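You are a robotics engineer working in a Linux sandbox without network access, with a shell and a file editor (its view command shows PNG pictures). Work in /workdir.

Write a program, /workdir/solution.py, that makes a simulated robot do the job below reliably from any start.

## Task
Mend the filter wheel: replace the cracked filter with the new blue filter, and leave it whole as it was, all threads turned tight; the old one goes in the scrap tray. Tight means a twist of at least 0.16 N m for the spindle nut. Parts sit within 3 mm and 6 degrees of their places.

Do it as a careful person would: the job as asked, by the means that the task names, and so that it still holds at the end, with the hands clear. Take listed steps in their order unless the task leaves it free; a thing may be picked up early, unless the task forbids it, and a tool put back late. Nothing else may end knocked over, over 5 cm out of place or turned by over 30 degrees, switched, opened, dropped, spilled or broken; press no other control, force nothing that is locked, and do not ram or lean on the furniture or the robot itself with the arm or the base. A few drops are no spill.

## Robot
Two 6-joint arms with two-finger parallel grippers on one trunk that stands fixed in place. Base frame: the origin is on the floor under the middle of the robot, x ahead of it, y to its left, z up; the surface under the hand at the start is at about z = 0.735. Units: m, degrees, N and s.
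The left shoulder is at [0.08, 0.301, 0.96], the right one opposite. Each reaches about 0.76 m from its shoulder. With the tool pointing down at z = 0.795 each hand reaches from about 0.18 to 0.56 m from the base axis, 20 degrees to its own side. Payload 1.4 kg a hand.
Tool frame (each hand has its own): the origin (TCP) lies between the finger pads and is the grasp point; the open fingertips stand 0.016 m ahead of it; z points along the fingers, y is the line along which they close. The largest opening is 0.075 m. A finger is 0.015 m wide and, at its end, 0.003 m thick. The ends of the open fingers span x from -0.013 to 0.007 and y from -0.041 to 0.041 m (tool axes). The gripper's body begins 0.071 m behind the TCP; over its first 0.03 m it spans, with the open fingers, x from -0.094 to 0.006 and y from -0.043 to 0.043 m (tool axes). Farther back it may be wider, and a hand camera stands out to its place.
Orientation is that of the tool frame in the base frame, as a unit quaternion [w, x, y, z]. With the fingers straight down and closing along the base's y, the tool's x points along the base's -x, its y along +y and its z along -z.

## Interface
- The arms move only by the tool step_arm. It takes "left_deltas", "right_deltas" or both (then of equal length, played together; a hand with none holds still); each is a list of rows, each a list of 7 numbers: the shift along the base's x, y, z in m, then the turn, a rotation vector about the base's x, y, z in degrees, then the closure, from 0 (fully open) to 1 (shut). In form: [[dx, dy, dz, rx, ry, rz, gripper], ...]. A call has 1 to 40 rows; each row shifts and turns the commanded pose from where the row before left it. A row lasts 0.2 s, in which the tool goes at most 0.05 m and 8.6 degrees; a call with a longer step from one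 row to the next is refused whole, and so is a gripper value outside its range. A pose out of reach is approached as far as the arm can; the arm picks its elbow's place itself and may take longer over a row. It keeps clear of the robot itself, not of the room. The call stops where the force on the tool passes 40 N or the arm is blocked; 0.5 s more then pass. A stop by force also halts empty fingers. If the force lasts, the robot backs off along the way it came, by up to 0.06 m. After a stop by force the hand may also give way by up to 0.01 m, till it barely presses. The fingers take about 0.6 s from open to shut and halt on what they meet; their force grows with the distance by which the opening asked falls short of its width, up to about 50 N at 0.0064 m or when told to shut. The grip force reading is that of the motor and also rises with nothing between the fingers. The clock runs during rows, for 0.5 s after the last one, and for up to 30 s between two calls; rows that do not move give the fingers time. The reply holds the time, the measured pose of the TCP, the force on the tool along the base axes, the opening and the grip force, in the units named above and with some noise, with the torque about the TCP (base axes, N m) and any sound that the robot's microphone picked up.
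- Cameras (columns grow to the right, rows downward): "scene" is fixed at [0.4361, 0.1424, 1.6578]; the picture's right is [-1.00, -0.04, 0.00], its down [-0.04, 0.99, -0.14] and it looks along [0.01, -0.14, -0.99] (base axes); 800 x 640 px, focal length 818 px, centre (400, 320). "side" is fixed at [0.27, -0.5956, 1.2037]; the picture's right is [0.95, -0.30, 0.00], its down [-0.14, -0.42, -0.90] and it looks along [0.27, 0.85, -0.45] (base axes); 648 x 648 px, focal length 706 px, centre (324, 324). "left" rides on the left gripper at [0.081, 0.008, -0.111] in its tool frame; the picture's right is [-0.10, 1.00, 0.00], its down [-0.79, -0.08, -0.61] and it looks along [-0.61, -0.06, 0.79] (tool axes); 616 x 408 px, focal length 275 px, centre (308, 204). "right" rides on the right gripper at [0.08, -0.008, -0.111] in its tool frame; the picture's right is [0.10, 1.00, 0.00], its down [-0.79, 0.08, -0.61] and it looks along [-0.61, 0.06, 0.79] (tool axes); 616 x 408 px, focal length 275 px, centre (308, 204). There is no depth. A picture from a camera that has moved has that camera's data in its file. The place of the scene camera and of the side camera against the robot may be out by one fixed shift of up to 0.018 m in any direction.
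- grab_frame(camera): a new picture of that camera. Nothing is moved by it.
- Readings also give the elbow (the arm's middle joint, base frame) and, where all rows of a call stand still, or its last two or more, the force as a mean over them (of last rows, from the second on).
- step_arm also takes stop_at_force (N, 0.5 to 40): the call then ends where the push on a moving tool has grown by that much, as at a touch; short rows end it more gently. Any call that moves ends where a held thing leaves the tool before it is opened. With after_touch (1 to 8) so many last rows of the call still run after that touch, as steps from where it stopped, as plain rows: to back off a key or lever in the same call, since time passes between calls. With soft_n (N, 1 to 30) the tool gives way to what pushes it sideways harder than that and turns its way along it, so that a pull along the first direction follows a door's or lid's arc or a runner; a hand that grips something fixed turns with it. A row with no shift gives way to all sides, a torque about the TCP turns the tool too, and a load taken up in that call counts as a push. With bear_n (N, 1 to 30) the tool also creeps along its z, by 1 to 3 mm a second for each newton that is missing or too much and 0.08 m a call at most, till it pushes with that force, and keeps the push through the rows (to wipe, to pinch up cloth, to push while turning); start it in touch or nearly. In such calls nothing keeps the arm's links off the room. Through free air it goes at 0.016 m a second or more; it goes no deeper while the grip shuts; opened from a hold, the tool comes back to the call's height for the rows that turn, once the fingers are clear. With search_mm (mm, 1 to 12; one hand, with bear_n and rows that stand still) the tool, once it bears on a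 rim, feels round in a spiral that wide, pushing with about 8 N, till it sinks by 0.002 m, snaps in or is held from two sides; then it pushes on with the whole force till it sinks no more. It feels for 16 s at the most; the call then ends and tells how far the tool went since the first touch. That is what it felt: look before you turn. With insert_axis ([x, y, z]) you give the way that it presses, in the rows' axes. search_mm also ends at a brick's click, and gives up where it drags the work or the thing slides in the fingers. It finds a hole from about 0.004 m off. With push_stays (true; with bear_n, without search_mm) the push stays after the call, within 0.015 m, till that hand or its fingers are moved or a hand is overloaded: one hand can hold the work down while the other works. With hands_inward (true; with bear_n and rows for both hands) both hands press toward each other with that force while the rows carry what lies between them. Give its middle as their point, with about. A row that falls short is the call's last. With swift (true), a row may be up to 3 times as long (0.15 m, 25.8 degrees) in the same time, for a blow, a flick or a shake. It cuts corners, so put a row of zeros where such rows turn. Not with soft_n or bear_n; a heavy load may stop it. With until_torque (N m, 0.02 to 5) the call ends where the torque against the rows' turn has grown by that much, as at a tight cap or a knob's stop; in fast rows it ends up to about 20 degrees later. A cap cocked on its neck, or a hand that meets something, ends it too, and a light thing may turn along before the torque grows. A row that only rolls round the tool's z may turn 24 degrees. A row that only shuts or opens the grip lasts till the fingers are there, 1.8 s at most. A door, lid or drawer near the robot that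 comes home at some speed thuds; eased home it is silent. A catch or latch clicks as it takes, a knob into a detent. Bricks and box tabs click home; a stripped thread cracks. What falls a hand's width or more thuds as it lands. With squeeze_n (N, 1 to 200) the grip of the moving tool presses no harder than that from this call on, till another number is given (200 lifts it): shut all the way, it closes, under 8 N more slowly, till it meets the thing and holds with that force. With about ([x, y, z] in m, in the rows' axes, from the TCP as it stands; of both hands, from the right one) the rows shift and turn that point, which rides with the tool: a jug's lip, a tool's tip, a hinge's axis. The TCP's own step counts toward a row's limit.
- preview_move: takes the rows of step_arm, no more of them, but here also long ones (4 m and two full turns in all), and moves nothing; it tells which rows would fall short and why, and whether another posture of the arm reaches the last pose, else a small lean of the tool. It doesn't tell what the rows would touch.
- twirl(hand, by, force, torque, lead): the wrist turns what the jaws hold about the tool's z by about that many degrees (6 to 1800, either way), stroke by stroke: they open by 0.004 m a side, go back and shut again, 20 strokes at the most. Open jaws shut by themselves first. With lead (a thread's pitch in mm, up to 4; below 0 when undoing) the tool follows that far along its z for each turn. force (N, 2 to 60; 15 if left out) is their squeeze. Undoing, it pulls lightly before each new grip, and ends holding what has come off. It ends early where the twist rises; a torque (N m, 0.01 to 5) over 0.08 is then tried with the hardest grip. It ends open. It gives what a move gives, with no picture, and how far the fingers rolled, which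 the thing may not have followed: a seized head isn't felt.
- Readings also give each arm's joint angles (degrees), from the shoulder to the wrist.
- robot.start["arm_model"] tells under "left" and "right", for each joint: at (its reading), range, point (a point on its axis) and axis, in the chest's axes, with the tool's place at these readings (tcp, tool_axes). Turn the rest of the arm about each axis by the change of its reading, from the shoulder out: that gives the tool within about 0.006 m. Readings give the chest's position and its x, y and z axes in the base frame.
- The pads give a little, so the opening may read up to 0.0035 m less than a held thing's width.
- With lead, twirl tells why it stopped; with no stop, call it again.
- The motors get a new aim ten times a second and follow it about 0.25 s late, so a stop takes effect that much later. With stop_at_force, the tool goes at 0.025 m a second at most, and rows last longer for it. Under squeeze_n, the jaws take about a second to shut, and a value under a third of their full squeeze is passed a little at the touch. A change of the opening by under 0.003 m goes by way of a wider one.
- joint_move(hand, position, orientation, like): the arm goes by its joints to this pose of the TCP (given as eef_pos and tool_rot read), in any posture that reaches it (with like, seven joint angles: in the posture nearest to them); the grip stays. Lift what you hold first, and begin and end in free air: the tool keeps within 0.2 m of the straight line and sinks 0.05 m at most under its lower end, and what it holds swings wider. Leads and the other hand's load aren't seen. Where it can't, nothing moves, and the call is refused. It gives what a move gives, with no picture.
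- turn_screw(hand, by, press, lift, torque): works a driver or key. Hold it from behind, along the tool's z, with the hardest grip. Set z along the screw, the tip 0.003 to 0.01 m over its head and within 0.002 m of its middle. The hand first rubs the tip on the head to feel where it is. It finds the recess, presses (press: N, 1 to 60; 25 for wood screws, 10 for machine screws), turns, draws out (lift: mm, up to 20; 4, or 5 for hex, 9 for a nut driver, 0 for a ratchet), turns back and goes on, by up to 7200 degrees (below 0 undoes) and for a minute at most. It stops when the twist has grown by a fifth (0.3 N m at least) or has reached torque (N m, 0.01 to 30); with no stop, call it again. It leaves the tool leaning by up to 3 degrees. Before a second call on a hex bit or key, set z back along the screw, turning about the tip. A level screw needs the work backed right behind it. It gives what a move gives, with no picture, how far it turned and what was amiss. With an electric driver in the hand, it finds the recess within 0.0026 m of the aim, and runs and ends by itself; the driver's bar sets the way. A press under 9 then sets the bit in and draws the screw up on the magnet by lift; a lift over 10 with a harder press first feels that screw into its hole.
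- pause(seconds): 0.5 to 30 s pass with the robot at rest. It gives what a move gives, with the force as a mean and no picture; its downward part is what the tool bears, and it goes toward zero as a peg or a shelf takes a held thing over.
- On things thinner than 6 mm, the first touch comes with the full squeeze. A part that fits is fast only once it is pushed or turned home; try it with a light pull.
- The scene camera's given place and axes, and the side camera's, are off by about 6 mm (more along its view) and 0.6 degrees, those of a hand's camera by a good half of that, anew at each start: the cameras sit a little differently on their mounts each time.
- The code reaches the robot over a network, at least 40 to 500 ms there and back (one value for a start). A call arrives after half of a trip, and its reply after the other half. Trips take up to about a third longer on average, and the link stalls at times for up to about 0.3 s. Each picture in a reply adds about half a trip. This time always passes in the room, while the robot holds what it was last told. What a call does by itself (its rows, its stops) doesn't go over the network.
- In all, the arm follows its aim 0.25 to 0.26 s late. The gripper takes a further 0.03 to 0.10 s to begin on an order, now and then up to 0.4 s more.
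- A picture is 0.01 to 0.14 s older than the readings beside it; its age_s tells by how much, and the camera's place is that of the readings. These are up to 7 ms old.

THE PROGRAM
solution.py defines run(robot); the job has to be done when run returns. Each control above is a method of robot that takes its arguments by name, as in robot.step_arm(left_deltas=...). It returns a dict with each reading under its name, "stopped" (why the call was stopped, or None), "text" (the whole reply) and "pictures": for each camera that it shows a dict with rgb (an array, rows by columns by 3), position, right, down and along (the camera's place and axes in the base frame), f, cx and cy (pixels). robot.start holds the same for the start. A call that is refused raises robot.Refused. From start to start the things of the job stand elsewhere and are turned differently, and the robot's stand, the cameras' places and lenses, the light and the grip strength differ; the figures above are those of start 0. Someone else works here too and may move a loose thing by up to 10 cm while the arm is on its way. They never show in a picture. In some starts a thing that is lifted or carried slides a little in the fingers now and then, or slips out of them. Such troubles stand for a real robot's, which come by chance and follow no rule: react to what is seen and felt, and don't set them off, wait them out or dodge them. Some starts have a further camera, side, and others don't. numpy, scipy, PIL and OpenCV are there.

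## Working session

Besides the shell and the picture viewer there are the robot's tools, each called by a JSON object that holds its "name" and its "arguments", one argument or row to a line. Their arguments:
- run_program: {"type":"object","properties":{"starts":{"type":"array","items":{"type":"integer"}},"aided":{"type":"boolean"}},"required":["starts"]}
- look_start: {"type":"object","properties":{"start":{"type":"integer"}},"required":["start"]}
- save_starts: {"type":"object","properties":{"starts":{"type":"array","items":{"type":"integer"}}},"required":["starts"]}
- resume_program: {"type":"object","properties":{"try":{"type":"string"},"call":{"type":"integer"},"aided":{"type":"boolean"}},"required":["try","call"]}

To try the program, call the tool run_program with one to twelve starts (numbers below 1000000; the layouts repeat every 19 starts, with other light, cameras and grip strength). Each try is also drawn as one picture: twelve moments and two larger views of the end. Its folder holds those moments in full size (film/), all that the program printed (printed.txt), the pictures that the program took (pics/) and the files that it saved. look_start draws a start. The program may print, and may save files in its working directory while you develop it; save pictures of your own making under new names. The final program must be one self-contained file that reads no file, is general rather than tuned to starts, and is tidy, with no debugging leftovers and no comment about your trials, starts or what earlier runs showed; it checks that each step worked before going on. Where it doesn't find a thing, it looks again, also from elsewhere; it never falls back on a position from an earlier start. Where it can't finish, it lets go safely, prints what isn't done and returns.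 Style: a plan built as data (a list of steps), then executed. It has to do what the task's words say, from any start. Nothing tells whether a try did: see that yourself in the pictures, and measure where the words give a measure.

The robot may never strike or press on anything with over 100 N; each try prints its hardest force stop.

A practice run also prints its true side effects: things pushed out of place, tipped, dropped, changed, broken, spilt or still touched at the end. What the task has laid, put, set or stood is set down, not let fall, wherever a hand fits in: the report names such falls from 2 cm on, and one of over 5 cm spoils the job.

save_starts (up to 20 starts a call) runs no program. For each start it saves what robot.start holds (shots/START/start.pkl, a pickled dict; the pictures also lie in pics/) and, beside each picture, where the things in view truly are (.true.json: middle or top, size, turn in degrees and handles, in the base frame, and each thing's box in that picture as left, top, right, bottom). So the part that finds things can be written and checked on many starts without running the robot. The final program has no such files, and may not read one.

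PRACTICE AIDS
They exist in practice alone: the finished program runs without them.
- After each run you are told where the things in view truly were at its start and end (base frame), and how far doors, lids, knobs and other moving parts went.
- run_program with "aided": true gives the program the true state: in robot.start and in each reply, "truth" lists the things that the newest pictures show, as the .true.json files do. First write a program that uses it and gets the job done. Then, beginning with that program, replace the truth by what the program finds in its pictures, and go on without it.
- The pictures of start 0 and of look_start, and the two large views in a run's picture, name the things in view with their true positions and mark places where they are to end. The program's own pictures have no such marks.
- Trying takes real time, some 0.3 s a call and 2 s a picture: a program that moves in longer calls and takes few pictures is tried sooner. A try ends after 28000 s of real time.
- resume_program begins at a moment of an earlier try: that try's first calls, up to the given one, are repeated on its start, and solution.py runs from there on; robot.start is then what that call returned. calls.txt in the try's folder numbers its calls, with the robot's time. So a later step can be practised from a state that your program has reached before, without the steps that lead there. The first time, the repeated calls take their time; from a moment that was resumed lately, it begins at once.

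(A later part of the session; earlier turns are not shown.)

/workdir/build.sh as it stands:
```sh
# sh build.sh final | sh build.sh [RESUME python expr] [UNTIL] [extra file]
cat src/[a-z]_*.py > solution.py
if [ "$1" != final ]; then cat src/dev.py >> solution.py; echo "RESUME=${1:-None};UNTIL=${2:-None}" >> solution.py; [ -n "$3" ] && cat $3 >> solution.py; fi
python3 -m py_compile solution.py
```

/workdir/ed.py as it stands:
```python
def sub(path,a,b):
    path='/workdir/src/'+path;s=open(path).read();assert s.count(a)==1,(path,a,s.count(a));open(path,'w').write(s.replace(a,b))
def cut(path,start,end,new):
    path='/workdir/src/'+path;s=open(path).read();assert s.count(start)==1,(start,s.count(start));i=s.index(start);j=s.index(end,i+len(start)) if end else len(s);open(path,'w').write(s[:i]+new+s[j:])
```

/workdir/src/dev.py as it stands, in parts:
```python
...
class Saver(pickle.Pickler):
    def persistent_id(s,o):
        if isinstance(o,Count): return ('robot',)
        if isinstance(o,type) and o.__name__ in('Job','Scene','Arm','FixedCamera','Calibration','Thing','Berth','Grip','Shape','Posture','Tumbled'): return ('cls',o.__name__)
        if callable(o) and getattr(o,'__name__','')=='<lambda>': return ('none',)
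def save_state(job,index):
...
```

{"name": "run_program", "arguments": {
  "starts": [0,2,4,7,10,62,11,12,13,14,15,16],
  "aided": true
}}

```text
start 0: the program crashed; ended at 0 s after 0 calls; force stops 0; side effects: none; picture: runs/035_start0/film.png
truly, at the start (base frame, m): filter module middle [0.49, 0.202, 0.786], turned -94.0 degrees; blue filter middle [0.583, 0.045, 0.744], turned -150.0 degrees; baffle ring middle [0.445, 0.205, 0.786], turned -94.0 degrees; teal filter middle [0.465, 0.165, 0.776], turned -94.0 degrees; baffle ring middle [0.465, 0.165, 0.786], turned -94.0 degrees; green filter middle [0.51, 0.162, 0.776], turned -94.0 degrees; baffle ring middle [0.51, 0.162, 0.786], turned -94.0 degrees; yellow filter middle [0.535, 0.199, 0.776], turned -94.0 degrees; baffle ring middle [0.535, 0.199, 0.786], turned -94.0 degrees; red filter middle [0.515, 0.239, 0.776], turned -94.0 degrees; baffle ring middle [0.515, 0.239, 0.786], turned -94.0 degrees; purple filter middle [0.47, 0.242, 0.776], turned -94.0 degrees; baffle ring middle [0.47, 0.242, 0.786], turned -94.0 degrees; wheel cover middle [0.49, 0.202, 0.801], turned -94.0 degrees; belt pulley middle [0.49, 0.202, 0.818], turned -94.0 degrees; spindle nut middle [0.49, 0.202, 0.834], turned -94.0 degrees
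truly, at the end (base frame, m): filter module middle [0.49, 0.202, 0.786], turned -94.0 degrees; blue filter middle [0.583, 0.045, 0.744], turned -150.0 degrees; baffle ring middle [0.445, 0.205, 0.786], turned -94.0 degrees; teal filter middle [0.465, 0.165, 0.776], turned -94.0 degrees; baffle ring middle [0.465, 0.165, 0.786], turned -94.0 degrees; green filter middle [0.51, 0.162, 0.776], turned -94.0 degrees; baffle ring middle [0.51, 0.162, 0.786], turned -94.0 degrees; yellow filter middle [0.535, 0.199, 0.776], turned -94.0 degrees; baffle ring middle [0.535, 0.199, 0.786], turned -94.0 degrees; red filter middle [0.515, 0.239, 0.776], turned -94.0 degrees; baffle ring middle [0.515, 0.239, 0.786], turned -94.0 degrees; purple filter middle [0.47, 0.242, 0.776], turned -94.0 degrees; baffle ring middle [0.47, 0.242, 0.786], turned -94.0 degrees; wheel cover middle [0.49, 0.202, 0.801], turned -94.0 degrees; belt pulley middle [0.49, 0.202, 0.818], turned -94.0 degrees; spindle nut middle [0.49, 0.202, 0.834], turned -94.0 degrees
Traceback (most recent call last):
  File "solution.py", line 2000, in run
    DEV['step']=index;save_state(job,index);log(f"STEP {index} {describe(*step)} call {DEV['n']} real {time.time()-t0:.0f}s")
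                      ~~~~~~~~~~^^^^^^^^^^^
  File "solution.py", line 1980, in save_state
    with open(f'state_{index}.pkl','wb') as f: Saver(f).dump((job,DEV['n']))
                                               ~~~~~~~~~~~~~^^^^^^^^^^^^^^^^
_pickle.PicklingError: Can't pickle <function grooved at 0x7f0cf2ea7060>: import of module '<run_path>' failed

start 2: the program crashed; ended at 0 s after 0 calls; force stops 0; side effects: none; picture: runs/035_start2/film.png
truly, at the start (base frame, m): filter module middle [0.512, 0.176, 0.786], turned -125.0 degrees; blue filter middle [0.564, -0.073, 0.744], turned 121.0 degrees; baffle ring middle [0.476, 0.202, 0.786], turned -125.0 degrees; teal filter middle [0.472, 0.157, 0.776], turned -125.0 degrees; baffle ring middle [0.472, 0.157, 0.786], turned -125.0 degrees; green filter middle [0.509, 0.132, 0.776], turned -125.0 degrees; baffle ring middle [0.509, 0.132, 0.786], turned -125.0 degrees; yellow filter middle [0.549, 0.151, 0.776], turned -125.0 degrees; baffle ring middle [0.549, 0.151, 0.786], turned -125.0 degrees; red filter middle [0.553, 0.195, 0.776], turned -125.0 degrees; baffle ring middle [0.553, 0.195, 0.786], turned -125.0 degrees; purple filter middle [0.516, 0.221, 0.776], turned -125.0 degrees; baffle ring middle [0.516, 0.221, 0.786], turned -125.0 degrees; wheel cover middle [0.512, 0.176, 0.801], turned -125.0 degrees; belt pulley middle [0.512, 0.176, 0.818], turned -125.0 degrees; spindle nut middle [0.512, 0.176, 0.834], turned -125.0 degrees
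truly, at the end (base frame, m): filter module middle [0.512, 0.176, 0.786], turned -125.0 degrees; blue filter middle [0.564, -0.073, 0.744], turned 121.0 degrees; baffle ring middle [0.476, 0.202, 0.786], turned -125.0 degrees; teal filter middle [0.472, 0.157, 0.776], turned -125.0 degrees; baffle ring middle [0.472, 0.157, 0.786], turned -125.0 degrees; green filter middle [0.509, 0.132, 0.776], turned -125.0 degrees; baffle ring middle [0.509, 0.132, 0.786], turned -125.0 degrees; yellow filter middle [0.549, 0.151, 0.776], turned -125.0 degrees; baffle ring middle [0.549, 0.151, 0.786], turned -125.0 degrees; red filter middle [0.553, 0.195, 0.776], turned -125.0 degrees; baffle ring middle [0.553, 0.195, 0.786], turned -125.0 degrees; purple filter middle [0.516, 0.221, 0.776], turned -125.0 degrees; baffle ring middle [0.516, 0.221, 0.786], turned -125.0 degrees; wheel cover middle [0.512, 0.176, 0.801], turned -125.0 degrees; belt pulley middle [0.512, 0.176, 0.818], turned -125.0 degrees; spindle nut middle [0.512, 0.176, 0.834], turned -125.0 degrees
Traceback (most recent call last):
  File "solution.py", line 2000, in run
    DEV['step']=index;save_state(job,index);log(f"STEP {index} {describe(*step)} call {DEV['n']} real {time.time()-t0:.0f}s")
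                      ~~~~~~~~~~^^^^^^^^^^^
  File "solution.py", line 1980, in save_state
    with open(f'state_{index}.pkl','wb') as f: Saver(f).dump((job,DEV['n']))
                                               ~~~~~~~~~~~~~^^^^^^^^^^^^^^^^
_pickle.PicklingError: Can't pickle <function grooved at 0x7f3654837060>: import of module '<run_path>' failed

start 4: the program crashed; ended at 0 s after 0 calls; force stops 0; side effects: none; picture: runs/035_start4/film.png
truly, at the start (base frame, m): filter module middle [0.539, 0.208, 0.786], turned -97.0 degrees; blue filter middle [0.534, 0.041, 0.744], turned 63.0 degrees; baffle ring middle [0.494, 0.214, 0.786], turned -97.0 degrees; teal filter middle [0.511, 0.172, 0.776], turned -97.0 degrees; baffle ring middle [0.511, 0.172, 0.786], turned -97.0 degrees; green filter middle [0.556, 0.166, 0.776], turned -97.0 degrees; baffle ring middle [0.556, 0.166, 0.786], turned -97.0 degrees; yellow filter middle [0.583, 0.202, 0.776], turned -97.0 degrees; baffle ring middle [0.583, 0.202, 0.786], turned -97.0 degrees; red filter middle [0.566, 0.244, 0.776], turned -97.0 degrees; baffle ring middle [0.566, 0.244, 0.786], turned -97.0 degrees; purple filter middle [0.521, 0.249, 0.776], turned -97.0 degrees; baffle ring middle [0.521, 0.249, 0.786], turned -97.0 degrees; wheel cover middle [0.539, 0.208, 0.801], turned -97.0 degrees; belt pulley middle [0.539, 0.208, 0.818], turned -97.0 degrees; spindle nut middle [0.539, 0.208, 0.834], turned -97.0 degrees
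truly, at the end (base frame, m): filter module middle [0.539, 0.208, 0.786], turned -97.0 degrees; blue filter middle [0.534, 0.041, 0.744], turned 63.0 degrees; baffle ring middle [0.494, 0.214, 0.786], turned -97.0 degrees; teal filter middle [0.511, 0.172, 0.776], turned -97.0 degrees; baffle ring middle [0.511, 0.172, 0.786], turned -97.0 degrees; green filter middle [0.556, 0.166, 0.776], turned -97.0 degrees; baffle ring middle [0.556, 0.166, 0.786], turned -97.0 degrees; yellow filter middle [0.583, 0.202, 0.776], turned -97.0 degrees; baffle ring middle [0.583, 0.202, 0.786], turned -97.0 degrees; red filter middle [0.566, 0.244, 0.776], turned -97.0 degrees; baffle ring middle [0.566, 0.244, 0.786], turned -97.0 degrees; purple filter middle [0.521, 0.249, 0.776], turned -97.0 degrees; baffle ring middle [0.521, 0.249, 0.786], turned -97.0 degrees; wheel cover middle [0.539, 0.208, 0.801], turned -97.0 degrees; belt pulley middle [0.539, 0.208, 0.818], turned -97.0 degrees; spindle nut middle [0.539, 0.208, 0.834], turned -97.0 degrees
Traceback (most recent call last):
  File "solution.py", line 2000, in run
    DEV['step']=index;save_state(job,index);log(f"STEP {index} {describe(*step)} call {DEV['n']} real {time.time()-t0:.0f}s")
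                      ~~~~~~~~~~^^^^^^^^^^^
  File "solution.py", line 1980, in save_state
    with open(f'state_{index}.pkl','wb') as f: Saver(f).dump((job,DEV['n']))
                                               ~~~~~~~~~~~~~^^^^^^^^^^^^^^^^
_pickle.PicklingError: Can't pickle <function grooved at 0x7fe512e37060>: import of module '<run_path>' failed

start 7: the program crashed; ended at 0 s after 0 calls; force stops 0; side effects: none; picture: runs/035_start7/film.png
truly, at the start (base frame, m): filter module middle [0.528, 0.209, 0.786], turned -24.0 degrees; blue filter middle [0.381, 0.11, 0.744], turned 146.0 degrees; baffle ring middle [0.51, 0.167, 0.786], turned -24.0 degrees; teal filter middle [0.555, 0.172, 0.776], turned -24.0 degrees; baffle ring middle [0.555, 0.172, 0.786], turned -24.0 degrees; green filter middle [0.573, 0.213, 0.776], turned -24.0 degrees; baffle ring middle [0.573, 0.213, 0.786], turned -24.0 degrees; yellow filter middle [0.547, 0.25, 0.776], turned -24.0 degrees; baffle ring middle [0.547, 0.25, 0.786], turned -24.0 degrees; red filter middle [0.502, 0.245, 0.776], turned -24.0 degrees; baffle ring middle [0.502, 0.245, 0.786], turned -24.0 degrees; purple filter middle [0.484, 0.204, 0.776], turned -24.0 degrees; baffle ring middle [0.484, 0.204, 0.786], turned -24.0 degrees; wheel cover middle [0.528, 0.209, 0.801], turned -24.0 degrees; belt pulley middle [0.528, 0.209, 0.818], turned -24.0 degrees; spindle nut middle [0.528, 0.209, 0.834], turned -24.0 degrees
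truly, at the end (base frame, m): filter module middle [0.528, 0.209, 0.786], turned -24.0 degrees; blue filter middle [0.381, 0.11, 0.744], turned 146.0 degrees; baffle ring middle [0.51, 0.167, 0.786], turned -24.0 degrees; teal filter middle [0.555, 0.172, 0.776], turned -24.0 degrees; baffle ring middle [0.555, 0.172, 0.786], turned -24.0 degrees; green filter middle [0.573, 0.213, 0.776], turned -24.0 degrees; baffle ring middle [0.573, 0.213, 0.786], turned -24.0 degrees; yellow filter middle [0.547, 0.25, 0.776], turned -24.0 degrees; baffle ring middle [0.547, 0.25, 0.786], turned -24.0 degrees; red filter middle [0.502, 0.245, 0.776], turned -24.0 degrees; baffle ring middle [0.502, 0.245, 0.786], turned -24.0 degrees; purple filter middle [0.484, 0.204, 0.776], turned -24.0 degrees; baffle ring middle [0.484, 0.204, 0.786], turned -24.0 degrees; wheel cover middle [0.528, 0.209, 0.801], turned -24.0 degrees; belt pulley middle [0.528, 0.209, 0.818], turned -24.0 degrees; spindle nut middle [0.528, 0.209, 0.834], turned -24.0 degrees
Traceback (most recent call last):
  File "solution.py", line 2000, in run
    DEV['step']=index;save_state(job,index);log(f"STEP {index} {describe(*step)} call {DEV['n']} real {time.time()-t0:.0f}s")
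                      ~~~~~~~~~~^^^^^^^^^^^
  File "solution.py", line 1980, in save_state
    with open(f'state_{index}.pkl','wb') as f: Saver(f).dump((job,DEV['n']))
                                               ~~~~~~~~~~~~~^^^^^^^^^^^^^^^^
_pickle.PicklingError: Can't pickle <function grooved at 0x7fbabcc47060>: import of module '<run_path>' failed

start 10: the program crashed; ended at 0 s after 0 calls; force stops 0; side effects: none; picture: runs/035_start10/film.png
truly, at the start (base frame, m): filter module middle [0.517, 0.167, 0.786], turned -118.0 degrees; blue filter middle [0.643, -0.03, 0.744], turned 171.0 degrees; baffle ring middle [0.478, 0.188, 0.786], turned -118.0 degrees; teal filter middle [0.479, 0.143, 0.776], turned -118.0 degrees; baffle ring middle [0.479, 0.143, 0.786], turned -118.0 degrees; green filter middle [0.519, 0.122, 0.776], turned -118.0 degrees; baffle ring middle [0.519, 0.122, 0.786], turned -118.0 degrees; yellow filter middle [0.557, 0.146, 0.776], turned -118.0 degrees; baffle ring middle [0.557, 0.146, 0.786], turned -118.0 degrees; red filter middle [0.555, 0.191, 0.776], turned -118.0 degrees; baffle ring middle [0.555, 0.191, 0.786], turned -118.0 degrees; purple filter middle [0.516, 0.212, 0.776], turned -118.0 degrees; baffle ring middle [0.516, 0.212, 0.786], turned -118.0 degrees; wheel cover middle [0.517, 0.167, 0.801], turned -118.0 degrees; belt pulley middle [0.517, 0.167, 0.818], turned -118.0 degrees; spindle nut middle [0.517, 0.167, 0.834], turned -118.0 degrees
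truly, at the end (base frame, m): filter module middle [0.517, 0.167, 0.786], turned -118.0 degrees; blue filter middle [0.643, -0.03, 0.744], turned 171.0 degrees; baffle ring middle [0.478, 0.188, 0.786], turned -118.0 degrees; teal filter middle [0.479, 0.143, 0.776], turned -118.0 degrees; baffle ring middle [0.479, 0.143, 0.786], turned -118.0 degrees; green filter middle [0.519, 0.122, 0.776], turned -118.0 degrees; baffle ring middle [0.519, 0.122, 0.786], turned -118.0 degrees; yellow filter middle [0.557, 0.146, 0.776], turned -118.0 degrees; baffle ring middle [0.557, 0.146, 0.786], turned -118.0 degrees; red filter middle [0.555, 0.191, 0.776], turned -118.0 degrees; baffle ring middle [0.555, 0.191, 0.786], turned -118.0 degrees; purple filter middle [0.516, 0.212, 0.776], turned -118.0 degrees; baffle ring middle [0.516, 0.212, 0.786], turned -118.0 degrees; wheel cover middle [0.517, 0.167, 0.801], turned -118.0 degrees; belt pulley middle [0.517, 0.167, 0.818], turned -118.0 degrees; spindle nut middle [0.517, 0.167, 0.834], turned -118.0 degrees
Traceback (most recent call last):
  File "solution.py", line 2000, in run
    DEV['step']=index;save_state(job,index);log(f"STEP {index} {describe(*step)} call {DEV['n']} real {time.time()-t0:.0f}s")
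                      ~~~~~~~~~~^^^^^^^^^^^
  File "solution.py", line 1980, in save_state
    with open(f'state_{index}.pkl','wb') as f: Saver(f).dump((job,DEV['n']))
                                               ~~~~~~~~~~~~~^^^^^^^^^^^^^^^^
_pickle.PicklingError: Can't pickle <function grooved at 0x7efdccca3060>: import of module '<run_path>' failed

start 62: the program crashed; ended at 0 s after 0 calls; force stops 0; side effects: none; picture: runs/035_start62/film.png
truly, at the start (base frame, m): filter module middle [0.541, 0.162, 0.786], turned -86.0 degrees; blue filter middle [0.76, 0.084, 0.744], turned 83.0 degrees; baffle ring middle [0.496, 0.159, 0.786], turned -86.0 degrees; teal filter middle [0.521, 0.121, 0.776], turned -86.0 degrees; baffle ring middle [0.521, 0.121, 0.786], turned -86.0 degrees; green filter middle [0.566, 0.124, 0.776], turned -86.0 degrees; baffle ring middle [0.566, 0.124, 0.786], turned -86.0 degrees; yellow filter middle [0.586, 0.165, 0.776], turned -86.0 degrees; baffle ring middle [0.586, 0.165, 0.786], turned -86.0 degrees; red filter middle [0.561, 0.202, 0.776], turned -86.0 degrees; baffle ring middle [0.561, 0.202, 0.786], turned -86.0 degrees; purple filter middle [0.516, 0.199, 0.776], turned -86.0 degrees; baffle ring middle [0.516, 0.199, 0.786], turned -86.0 degrees; wheel cover middle [0.541, 0.162, 0.801], turned -86.0 degrees; belt pulley middle [0.541, 0.162, 0.818], turned -86.0 degrees; spindle nut middle [0.541, 0.162, 0.834], turned -86.0 degrees
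truly, at the end (base frame, m): filter module middle [0.541, 0.162, 0.786], turned -86.0 degrees; blue filter middle [0.76, 0.084, 0.744], turned 83.0 degrees; baffle ring middle [0.496, 0.159, 0.786], turned -86.0 degrees; teal filter middle [0.521, 0.121, 0.776], turned -86.0 degrees; baffle ring middle [0.521, 0.121, 0.786], turned -86.0 degrees; green filter middle [0.566, 0.124, 0.776], turned -86.0 degrees; baffle ring middle [0.566, 0.124, 0.786], turned -86.0 degrees; yellow filter middle [0.586, 0.165, 0.776], turned -86.0 degrees; baffle ring middle [0.586, 0.165, 0.786], turned -86.0 degrees; red filter middle [0.561, 0.202, 0.776], turned -86.0 degrees; baffle ring middle [0.561, 0.202, 0.786], turned -86.0 degrees; purple filter middle [0.516, 0.199, 0.776], turned -86.0 degrees; baffle ring middle [0.516, 0.199, 0.786], turned -86.0 degrees; wheel cover middle [0.541, 0.162, 0.801], turned -86.0 degrees; belt pulley middle [0.541, 0.162, 0.818], turned -86.0 degrees; spindle nut middle [0.541, 0.162, 0.834], turned -86.0 degrees
Traceback (most recent call last):
  File "solution.py", line 2000, in run
    DEV['step']=index;save_state(job,index);log(f"STEP {index} {describe(*step)} call {DEV['n']} real {time.time()-t0:.0f}s")
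                      ~~~~~~~~~~^^^^^^^^^^^
  File "solution.py", line 1980, in save_state
    with open(f'state_{index}.pkl','wb') as f: Saver(f).dump((job,DEV['n']))
                                               ~~~~~~~~~~~~~^^^^^^^^^^^^^^^^
_pickle.PicklingError: Can't pickle <function grooved at 0x7f66f0957060>: import of module '<run_path>' failed

start 11: the program crashed; ended at 0 s after 0 calls; force stops 0; side effects: none; picture: runs/035_start11/film.png
truly, at the start (base frame, m): filter module middle [0.511, 0.062, 0.786], turned -103.0 degrees; blue filter middle [0.552, -0.119, 0.744], turned -127.0 degrees; baffle ring middle [0.468, 0.072, 0.786], turned -103.0 degrees; teal filter middle [0.481, 0.029, 0.776], turned -103.0 degrees; baffle ring middle [0.481, 0.029, 0.786], turned -103.0 degrees; green filter middle [0.525, 0.019, 0.776], turned -103.0 degrees; baffle ring middle [0.525, 0.019, 0.786], turned -103.0 degrees; yellow filter middle [0.555, 0.052, 0.776], turned -103.0 degrees; baffle ring middle [0.555, 0.052, 0.786], turned -103.0 degrees; red filter middle [0.542, 0.095, 0.776], turned -103.0 degrees; baffle ring middle [0.542, 0.095, 0.786], turned -103.0 degrees; purple filter middle [0.498, 0.105, 0.776], turned -103.0 degrees; baffle ring middle [0.498, 0.105, 0.786], turned -103.0 degrees; wheel cover middle [0.511, 0.062, 0.801], turned -103.0 degrees; belt pulley middle [0.511, 0.062, 0.818], turned -103.0 degrees; spindle nut middle [0.511, 0.062, 0.834], turned -103.0 degrees
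truly, at the end (base frame, m): filter module middle [0.511, 0.062, 0.786], turned -103.0 degrees; blue filter middle [0.552, -0.119, 0.744], turned -127.0 degrees; baffle ring middle [0.468, 0.072, 0.786], turned -103.0 degrees; teal filter middle [0.481, 0.029, 0.776], turned -103.0 degrees; baffle ring middle [0.481, 0.029, 0.786], turned -103.0 degrees; green filter middle [0.525, 0.019, 0.776], turned -103.0 degrees; baffle ring middle [0.525, 0.019, 0.786], turned -103.0 degrees; yellow filter middle [0.555, 0.052, 0.776], turned -103.0 degrees; baffle ring middle [0.555, 0.052, 0.786], turned -103.0 degrees; red filter middle [0.542, 0.095, 0.776], turned -103.0 degrees; baffle ring middle [0.542, 0.095, 0.786], turned -103.0 degrees; purple filter middle [0.498, 0.105, 0.776], turned -103.0 degrees; baffle ring middle [0.498, 0.105, 0.786], turned -103.0 degrees; wheel cover middle [0.511, 0.062, 0.801], turned -103.0 degrees; belt pulley middle [0.511, 0.062, 0.818], turned -103.0 degrees; spindle nut middle [0.511, 0.062, 0.834], turned -103.0 degrees
Traceback (most recent call last):
  File "solution.py", line 2000, in run
    DEV['step']=index;save_state(job,index);log(f"STEP {index} {describe(*step)} call {DEV['n']} real {time.time()-t0:.0f}s")
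                      ~~~~~~~~~~^^^^^^^^^^^
  File "solution.py", line 1980, in save_state
    with open(f'state_{index}.pkl','wb') as f: Saver(f).dump((job,DEV['n']))
                                               ~~~~~~~~~~~~~^^^^^^^^^^^^^^^^
_pickle.PicklingError: Can't pickle <function grooved at 0x7fe02961b060>: import of module '<run_path>' failed

start 12: the program crashed; ended at 0 s after 0 calls; force stops 0; side effects: none; picture: runs/035_start12/film.png
truly, at the start (base frame, m): filter module middle [0.537, 0.092, 0.786], turned -91.0 degrees; blue filter middle [0.541, -0.088, 0.744], turned 133.0 degrees; baffle ring middle [0.492, 0.093, 0.786], turned -91.0 degrees; teal filter middle [0.514, 0.054, 0.776], turned -91.0 degrees; baffle ring middle [0.514, 0.054, 0.786], turned -91.0 degrees; green filter middle [0.559, 0.053, 0.776], turned -91.0 degrees; baffle ring middle [0.559, 0.053, 0.786], turned -91.0 degrees; yellow filter middle [0.582, 0.092, 0.776], turned -91.0 degrees; baffle ring middle [0.582, 0.092, 0.786], turned -91.0 degrees; red filter middle [0.56, 0.131, 0.776], turned -91.0 degrees; baffle ring middle [0.56, 0.131, 0.786], turned -91.0 degrees; purple filter middle [0.515, 0.132, 0.776], turned -91.0 degrees; baffle ring middle [0.515, 0.132, 0.786], turned -91.0 degrees; wheel cover middle [0.537, 0.092, 0.801], turned -91.0 degrees; belt pulley middle [0.537, 0.092, 0.818], turned -91.0 degrees; spindle nut middle [0.537, 0.092, 0.834], turned -91.0 degrees
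truly, at the end (base frame, m): filter module middle [0.537, 0.092, 0.786], turned -91.0 degrees; blue filter middle [0.541, -0.088, 0.744], turned 133.0 degrees; baffle ring middle [0.492, 0.093, 0.786], turned -91.0 degrees; teal filter middle [0.514, 0.054, 0.776], turned -91.0 degrees; baffle ring middle [0.514, 0.054, 0.786], turned -91.0 degrees; green filter middle [0.559, 0.053, 0.776], turned -91.0 degrees; baffle ring middle [0.559, 0.053, 0.786], turned -91.0 degrees; yellow filter middle [0.582, 0.092, 0.776], turned -91.0 degrees; baffle ring middle [0.582, 0.092, 0.786], turned -91.0 degrees; red filter middle [0.56, 0.131, 0.776], turned -91.0 degrees; baffle ring middle [0.56, 0.131, 0.786], turned -91.0 degrees; purple filter middle [0.515, 0.132, 0.776], turned -91.0 degrees; baffle ring middle [0.515, 0.132, 0.786], turned -91.0 degrees; wheel cover middle [0.537, 0.092, 0.801], turned -91.0 degrees; belt pulley middle [0.537, 0.092, 0.818], turned -91.0 degrees; spindle nut middle [0.537, 0.092, 0.834], turned -91.0 degrees
Traceback (most recent call last):
  File "solution.py", line 2000, in run
    DEV['step']=index;save_state(job,index);log(f"STEP {index} {describe(*step)} call {DEV['n']} real {time.time()-t0:.0f}s")
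                      ~~~~~~~~~~^^^^^^^^^^^
  File "solution.py", line 1980, in save_state
    with open(f'state_{index}.pkl','wb') as f: Saver(f).dump((job,DEV['n']))
                                               ~~~~~~~~~~~~~^^^^^^^^^^^^^^^^
_pickle.PicklingError: Can't pickle <function grooved at 0x7f7cff947060>: import of module '<run_path>' failed

start 13: the program crashed; ended at 0 s after 0 calls; force stops 0; side effects: none; picture: runs/035_start13/film.png
truly, at the start (base frame, m): filter module middle [0.51, 0.287, 0.786], turned -144.0 degrees; blue filter middle [0.499, -0.011, 0.744], turned -99.0 degrees; baffle ring middle [0.483, 0.323, 0.786], turned -144.0 degrees; teal filter middle [0.465, 0.282, 0.776], turned -144.0 degrees; baffle ring middle [0.465, 0.282, 0.786], turned -144.0 degrees; green filter middle [0.492, 0.246, 0.776], turned -144.0 degrees; baffle ring middle [0.492, 0.246, 0.786], turned -144.0 degrees; yellow filter middle [0.536, 0.25, 0.776], turned -144.0 degrees; baffle ring middle [0.536, 0.25, 0.786], turned -144.0 degrees; red filter middle [0.555, 0.292, 0.776], turned -144.0 degrees; baffle ring middle [0.555, 0.292, 0.786], turned -144.0 degrees; purple filter middle [0.528, 0.328, 0.776], turned -144.0 degrees; baffle ring middle [0.528, 0.328, 0.786], turned -144.0 degrees; wheel cover middle [0.51, 0.287, 0.801], turned -144.0 degrees; belt pulley middle [0.51, 0.287, 0.818], turned -144.0 degrees; spindle nut middle [0.51, 0.287, 0.834], turned -144.0 degrees
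truly, at the end (base frame, m): filter module middle [0.51, 0.287, 0.786], turned -144.0 degrees; blue filter middle [0.499, -0.011, 0.744], turned -99.0 degrees; baffle ring middle [0.483, 0.323, 0.786], turned -144.0 degrees; teal filter middle [0.465, 0.282, 0.776], turned -144.0 degrees; baffle ring middle [0.465, 0.282, 0.786], turned -144.0 degrees; green filter middle [0.492, 0.246, 0.776], turned -144.0 degrees; baffle ring middle [0.492, 0.246, 0.786], turned -144.0 degrees; yellow filter middle [0.536, 0.25, 0.776], turned -144.0 degrees; baffle ring middle [0.536, 0.25, 0.786], turned -144.0 degrees; red filter middle [0.555, 0.292, 0.776], turned -144.0 degrees; baffle ring middle [0.555, 0.292, 0.786], turned -144.0 degrees; purple filter middle [0.528, 0.328, 0.776], turned -144.0 degrees; baffle ring middle [0.528, 0.328, 0.786], turned -144.0 degrees; wheel cover middle [0.51, 0.287, 0.801], turned -144.0 degrees; belt pulley middle [0.51, 0.287, 0.818], turned -144.0 degrees; spindle nut middle [0.51, 0.287, 0.834], turned -144.0 degrees
Traceback (most recent call last):
  File "solution.py", line 2000, in run
    DEV['step']=index;save_state(job,index);log(f"STEP {index} {describe(*step)} call {DEV['n']} real {time.time()-t0:.0f}s")
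                      ~~~~~~~~~~^^^^^^^^^^^
  File "solution.py", line 1980, in save_state
    with open(f'state_{index}.pkl','wb') as f: Saver(f).dump((job,DEV['n']))
                                               ~~~~~~~~~~~~~^^^^^^^^^^^^^^^^
_pickle.PicklingError: Can't pickle <function grooved at 0x7f342b383060>: import of module '<run_path>' failed

start 14: the program crashed; ended at 0 s after 0 calls; force stops 0; side effects: none; picture: runs/035_start14/film.png
truly, at the start (base frame, m): filter module middle [0.434, 0.322, 0.786], turned -32.0 degrees; blue filter middle [0.52, -0.087, 0.744], turned -47.0 degrees; baffle ring middle [0.41, 0.284, 0.786], turned -32.0 degrees; teal filter middle [0.455, 0.282, 0.776], turned -32.0 degrees; baffle ring middle [0.455, 0.282, 0.786], turned -32.0 degrees; green filter middle [0.479, 0.32, 0.776], turned -32.0 degrees; baffle ring middle [0.478, 0.32, 0.786], turned -32.0 degrees; yellow filter middle [0.458, 0.36, 0.776], turned -32.0 degrees; baffle ring middle [0.458, 0.36, 0.786], turned -32.0 degrees; red filter middle [0.413, 0.362, 0.776], turned -32.0 degrees; baffle ring middle [0.413, 0.362, 0.786], turned -32.0 degrees; purple filter middle [0.389, 0.324, 0.776], turned -32.0 degrees; baffle ring middle [0.389, 0.324, 0.786], turned -32.0 degrees; wheel cover middle [0.434, 0.322, 0.801], turned -32.0 degrees; belt pulley middle [0.434, 0.322, 0.818], turned -32.0 degrees; spindle nut middle [0.434, 0.322, 0.834], turned -32.0 degrees
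truly, at the end (base frame, m): filter module middle [0.434, 0.322, 0.786], turned -32.0 degrees; blue filter middle [0.52, -0.087, 0.744], turned -47.0 degrees; baffle ring middle [0.41, 0.284, 0.786], turned -32.0 degrees; teal filter middle [0.455, 0.282, 0.776], turned -32.0 degrees; baffle ring middle [0.455, 0.282, 0.786], turned -32.0 degrees; green filter middle [0.479, 0.32, 0.776], turned -32.0 degrees; baffle ring middle [0.478, 0.32, 0.786], turned -32.0 degrees; yellow filter middle [0.458, 0.36, 0.776], turned -32.0 degrees; baffle ring middle [0.458, 0.36, 0.786], turned -32.0 degrees; red filter middle [0.413, 0.362, 0.776], turned -32.0 degrees; baffle ring middle [0.413, 0.362, 0.786], turned -32.0 degrees; purple filter middle [0.389, 0.324, 0.776], turned -32.0 degrees; baffle ring middle [0.389, 0.324, 0.786], turned -32.0 degrees; wheel cover middle [0.434, 0.322, 0.801], turned -32.0 degrees; belt pulley middle [0.434, 0.322, 0.818], turned -32.0 degrees; spindle nut middle [0.434, 0.322, 0.834], turned -32.0 degrees
Traceback (most recent call last):
  File "solution.py", line 2000, in run
    DEV['step']=index;save_state(job,index);log(f"STEP {index} {describe(*step)} call {DEV['n']} real {time.time()-t0:.0f}s")
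                      ~~~~~~~~~~^^^^^^^^^^^
  File "solution.py", line 1980, in save_state
    with open(f'state_{index}.pkl','wb') as f: Saver(f).dump((job,DEV['n']))
                                               ~~~~~~~~~~~~~^^^^^^^^^^^^^^^^
_pickle.PicklingError: Can't pickle <function grooved at 0x7fec8643b060>: import of module '<run_path>' failed

start 15: the program crashed; ended at 0 s after 0 calls; force stops 0; side effects: none; picture: runs/035_start15/film.png
truly, at the start (base frame, m): filter module middle [0.435, 0.244, 0.786], turned -96.0 degrees; blue filter middle [0.543, -0.017, 0.744], turned -7.0 degrees; baffle ring middle [0.391, 0.249, 0.786], turned -96.0 degrees; teal filter middle [0.409, 0.208, 0.776], turned -96.0 degrees; baffle ring middle [0.409, 0.208, 0.786], turned -96.0 degrees; green filter middle [0.454, 0.203, 0.776], turned -96.0 degrees; baffle ring middle [0.454, 0.203, 0.786], turned -96.0 degrees; yellow filter middle [0.48, 0.24, 0.776], turned -96.0 degrees; baffle ring middle [0.48, 0.24, 0.786], turned -96.0 degrees; red filter middle [0.462, 0.281, 0.776], turned -96.0 degrees; baffle ring middle [0.462, 0.281, 0.786], turned -96.0 degrees; purple filter middle [0.417, 0.285, 0.776], turned -96.0 degrees; baffle ring middle [0.417, 0.285, 0.786], turned -96.0 degrees; wheel cover middle [0.435, 0.244, 0.801], turned -96.0 degrees; belt pulley middle [0.435, 0.244, 0.818], turned -96.0 degrees; spindle nut middle [0.435, 0.244, 0.834], turned -96.0 degrees
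truly, at the end (base frame, m): filter module middle [0.435, 0.244, 0.786], turned -96.0 degrees; blue filter middle [0.543, -0.017, 0.744], turned -7.0 degrees; baffle ring middle [0.391, 0.249, 0.786], turned -96.0 degrees; teal filter middle [0.409, 0.208, 0.776], turned -96.0 degrees; baffle ring middle [0.409, 0.208, 0.786], turned -96.0 degrees; green filter middle [0.454, 0.203, 0.776], turned -96.0 degrees; baffle ring middle [0.454, 0.203, 0.786], turned -96.0 degrees; yellow filter middle [0.48, 0.24, 0.776], turned -96.0 degrees; baffle ring middle [0.48, 0.24, 0.786], turned -96.0 degrees; red filter middle [0.462, 0.281, 0.776], turned -96.0 degrees; baffle ring middle [0.462, 0.281, 0.786], turned -96.0 degrees; purple filter middle [0.417, 0.285, 0.776], turned -96.0 degrees; baffle ring middle [0.417, 0.285, 0.786], turned -96.0 degrees; wheel cover middle [0.435, 0.244, 0.801], turned -96.0 degrees; belt pulley middle [0.435, 0.244, 0.818], turned -96.0 degrees; spindle nut middle [0.435, 0.244, 0.834], turned -96.0 degrees
Traceback (most recent call last):
  File "solution.py", line 2000, in run
    DEV['step']=index;save_state(job,index);log(f"STEP {index} {describe(*step)} call {DEV['n']} real {time.time()-t0:.0f}s")
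                      ~~~~~~~~~~^^^^^^^^^^^
  File "solution.py", line 1980, in save_state
    with open(f'state_{index}.pkl','wb') as f: Saver(f).dump((job,DEV['n']))
                                               ~~~~~~~~~~~~~^^^^^^^^^^^^^^^^
_pickle.PicklingError: Can't pickle <function grooved at 0x7f399b0e7060>: import of module '<run_path>' failed

start 16: the program crashed; ended at 0 s after 0 calls; force stops 0; side effects: none; picture: runs/035_start16/film.png
truly, at the start (base frame, m): filter module middle [0.481, 0.211, 0.786], turned -115.0 degrees; blue filter middle [0.666, 0.096, 0.744], turned -72.0 degrees; baffle ring middle [0.44, 0.229, 0.786], turned -115.0 degrees; teal filter middle [0.445, 0.185, 0.776], turned -115.0 degrees; baffle ring middle [0.445, 0.185, 0.786], turned -115.0 degrees; green filter middle [0.486, 0.166, 0.776], turned -115.0 degrees; baffle ring middle [0.486, 0.166, 0.786], turned -115.0 degrees; yellow filter middle [0.522, 0.192, 0.776], turned -115.0 degrees; baffle ring middle [0.522, 0.192, 0.786], turned -115.0 degrees; red filter middle [0.518, 0.237, 0.776], turned -115.0 degrees; baffle ring middle [0.518, 0.237, 0.786], turned -115.0 degrees; purple filter middle [0.477, 0.256, 0.776], turned -115.0 degrees; baffle ring middle [0.477, 0.255, 0.786], turned -115.0 degrees; wheel cover middle [0.481, 0.211, 0.801], turned -115.0 degrees; belt pulley middle [0.481, 0.211, 0.818], turned -115.0 degrees; spindle nut middle [0.481, 0.211, 0.834], turned -115.0 degrees
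truly, at the end (base frame, m): filter module middle [0.481, 0.211, 0.786], turned -115.0 degrees; blue filter middle [0.666, 0.096, 0.744], turned -72.0 degrees; baffle ring middle [0.44, 0.229, 0.786], turned -115.0 degrees; teal filter middle [0.445, 0.185, 0.776], turned -115.0 degrees; baffle ring middle [0.445, 0.185, 0.786], turned -115.0 degrees; green filter middle [0.486, 0.166, 0.776], turned -115.0 degrees; baffle ring middle [0.486, 0.166, 0.786], turned -115.0 degrees; yellow filter middle [0.522, 0.192, 0.776], turned -115.0 degrees; baffle ring middle [0.522, 0.192, 0.786], turned -115.0 degrees; red filter middle [0.518, 0.237, 0.776], turned -115.0 degrees; baffle ring middle [0.518, 0.237, 0.786], turned -115.0 degrees; purple filter middle [0.477, 0.256, 0.776], turned -115.0 degrees; baffle ring middle [0.477, 0.255, 0.786], turned -115.0 degrees; wheel cover middle [0.481, 0.211, 0.801], turned -115.0 degrees; belt pulley middle [0.481, 0.211, 0.818], turned -115.0 degrees; spindle nut middle [0.481, 0.211, 0.834], turned -115.0 degrees
Traceback (most recent call last):
  File "solution.py", line 2000, in run
    DEV['step']=index;save_state(job,index);log(f"STEP {index} {describe(*step)} call {DEV['n']} real {time.time()-t0:.0f}s")
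                      ~~~~~~~~~~^^^^^^^^^^^
  File "solution.py", line 1980, in save_state
    with open(f'state_{index}.pkl','wb') as f: Saver(f).dump((job,DEV['n']))
                                               ~~~~~~~~~~~~~^^^^^^^^^^^^^^^^
_pickle.PicklingError: Can't pickle <function grooved at 0x7fe4eee5b060>: import of module '<run_path>' failed
```

```bash
cd /workdir && python3 - <<'E'
from ed import *
sub('dev.py',"if callable(o) and getattr(o,'__name__','')=='<lambda>'","if callable(o) and getattr(o,'__name__','') in('<lambda>','grooved','wide_below')")
E
sh build.sh None 1 x_drop.py; rm -rf runs/035_*
```

```text
(no output)
```

{"name": "run_program", "arguments": {
  "starts": [2],
  "aided": true
}}

```text
start 2: the program ran to its end; ended at 27 s after 16 calls; force stops 0; side effects: none; picture: runs/036_start2/film.png
truly, at the start (base frame, m): filter module middle [0.512, 0.176, 0.786], turned -125.0 degrees; blue filter middle [0.564, -0.073, 0.744], turned 121.0 degrees; baffle ring middle [0.476, 0.202, 0.786], turned -125.0 degrees; teal filter middle [0.472, 0.157, 0.776], turned -125.0 degrees; baffle ring middle [0.472, 0.157, 0.786], turned -125.0 degrees; green filter middle [0.509, 0.132, 0.776], turned -125.0 degrees; baffle ring middle [0.509, 0.132, 0.786], turned -125.0 degrees; yellow filter middle [0.549, 0.151, 0.776], turned -125.0 degrees; baffle ring middle [0.549, 0.151, 0.786], turned -125.0 degrees; red filter middle [0.553, 0.195, 0.776], turned -125.0 degrees; baffle ring middle [0.553, 0.195, 0.786], turned -125.0 degrees; purple filter middle [0.516, 0.221, 0.776], turned -125.0 degrees; baffle ring middle [0.516, 0.221, 0.786], turned -125.0 degrees; wheel cover middle [0.512, 0.176, 0.801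], turned -125.0 degrees; belt pulley middle [0.512, 0.176, 0.818], turned -125.0 degrees; spindle nut middle [0.512, 0.176, 0.834], turned -125.0 degrees
truly, at the end (base frame, m): filter module middle [0.512, 0.176, 0.786], turned -125.0 degrees; blue filter middle [0.564, -0.073, 0.744], turned 121.0 degrees; baffle ring middle [0.476, 0.202, 0.786], turned -125.0 degrees; teal filter middle [0.472, 0.157, 0.776], turned -125.0 degrees; baffle ring middle [0.472, 0.157, 0.786], turned -125.0 degrees; green filter middle [0.509, 0.132, 0.776], turned -125.0 degrees; baffle ring middle [0.509, 0.132, 0.786], turned -125.0 degrees; yellow filter middle [0.549, 0.151, 0.776], turned -125.0 degrees; baffle ring middle [0.549, 0.151, 0.786], turned -125.0 degrees; red filter middle [0.553, 0.195, 0.776], turned -125.0 degrees; baffle ring middle [0.553, 0.195, 0.786], turned -125.0 degrees; purple filter middle [0.516, 0.221, 0.776], turned -125.0 degrees; baffle ring middle [0.516, 0.221, 0.786], turned -125.0 degrees; wheel cover middle [0.512, 0.176, 0.801], turned -125.0 degrees; belt pulley middle [0.512, 0.176, 0.818], turned -125.0 degrees; spindle nut middle [0.512, 0.176, 0.834], turned -125.0 degrees
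Done t=27 calls=16 pics=4
```

```bash
cd /workdir && sh build.sh None None x_drop.py
```

```text
(no output)
```

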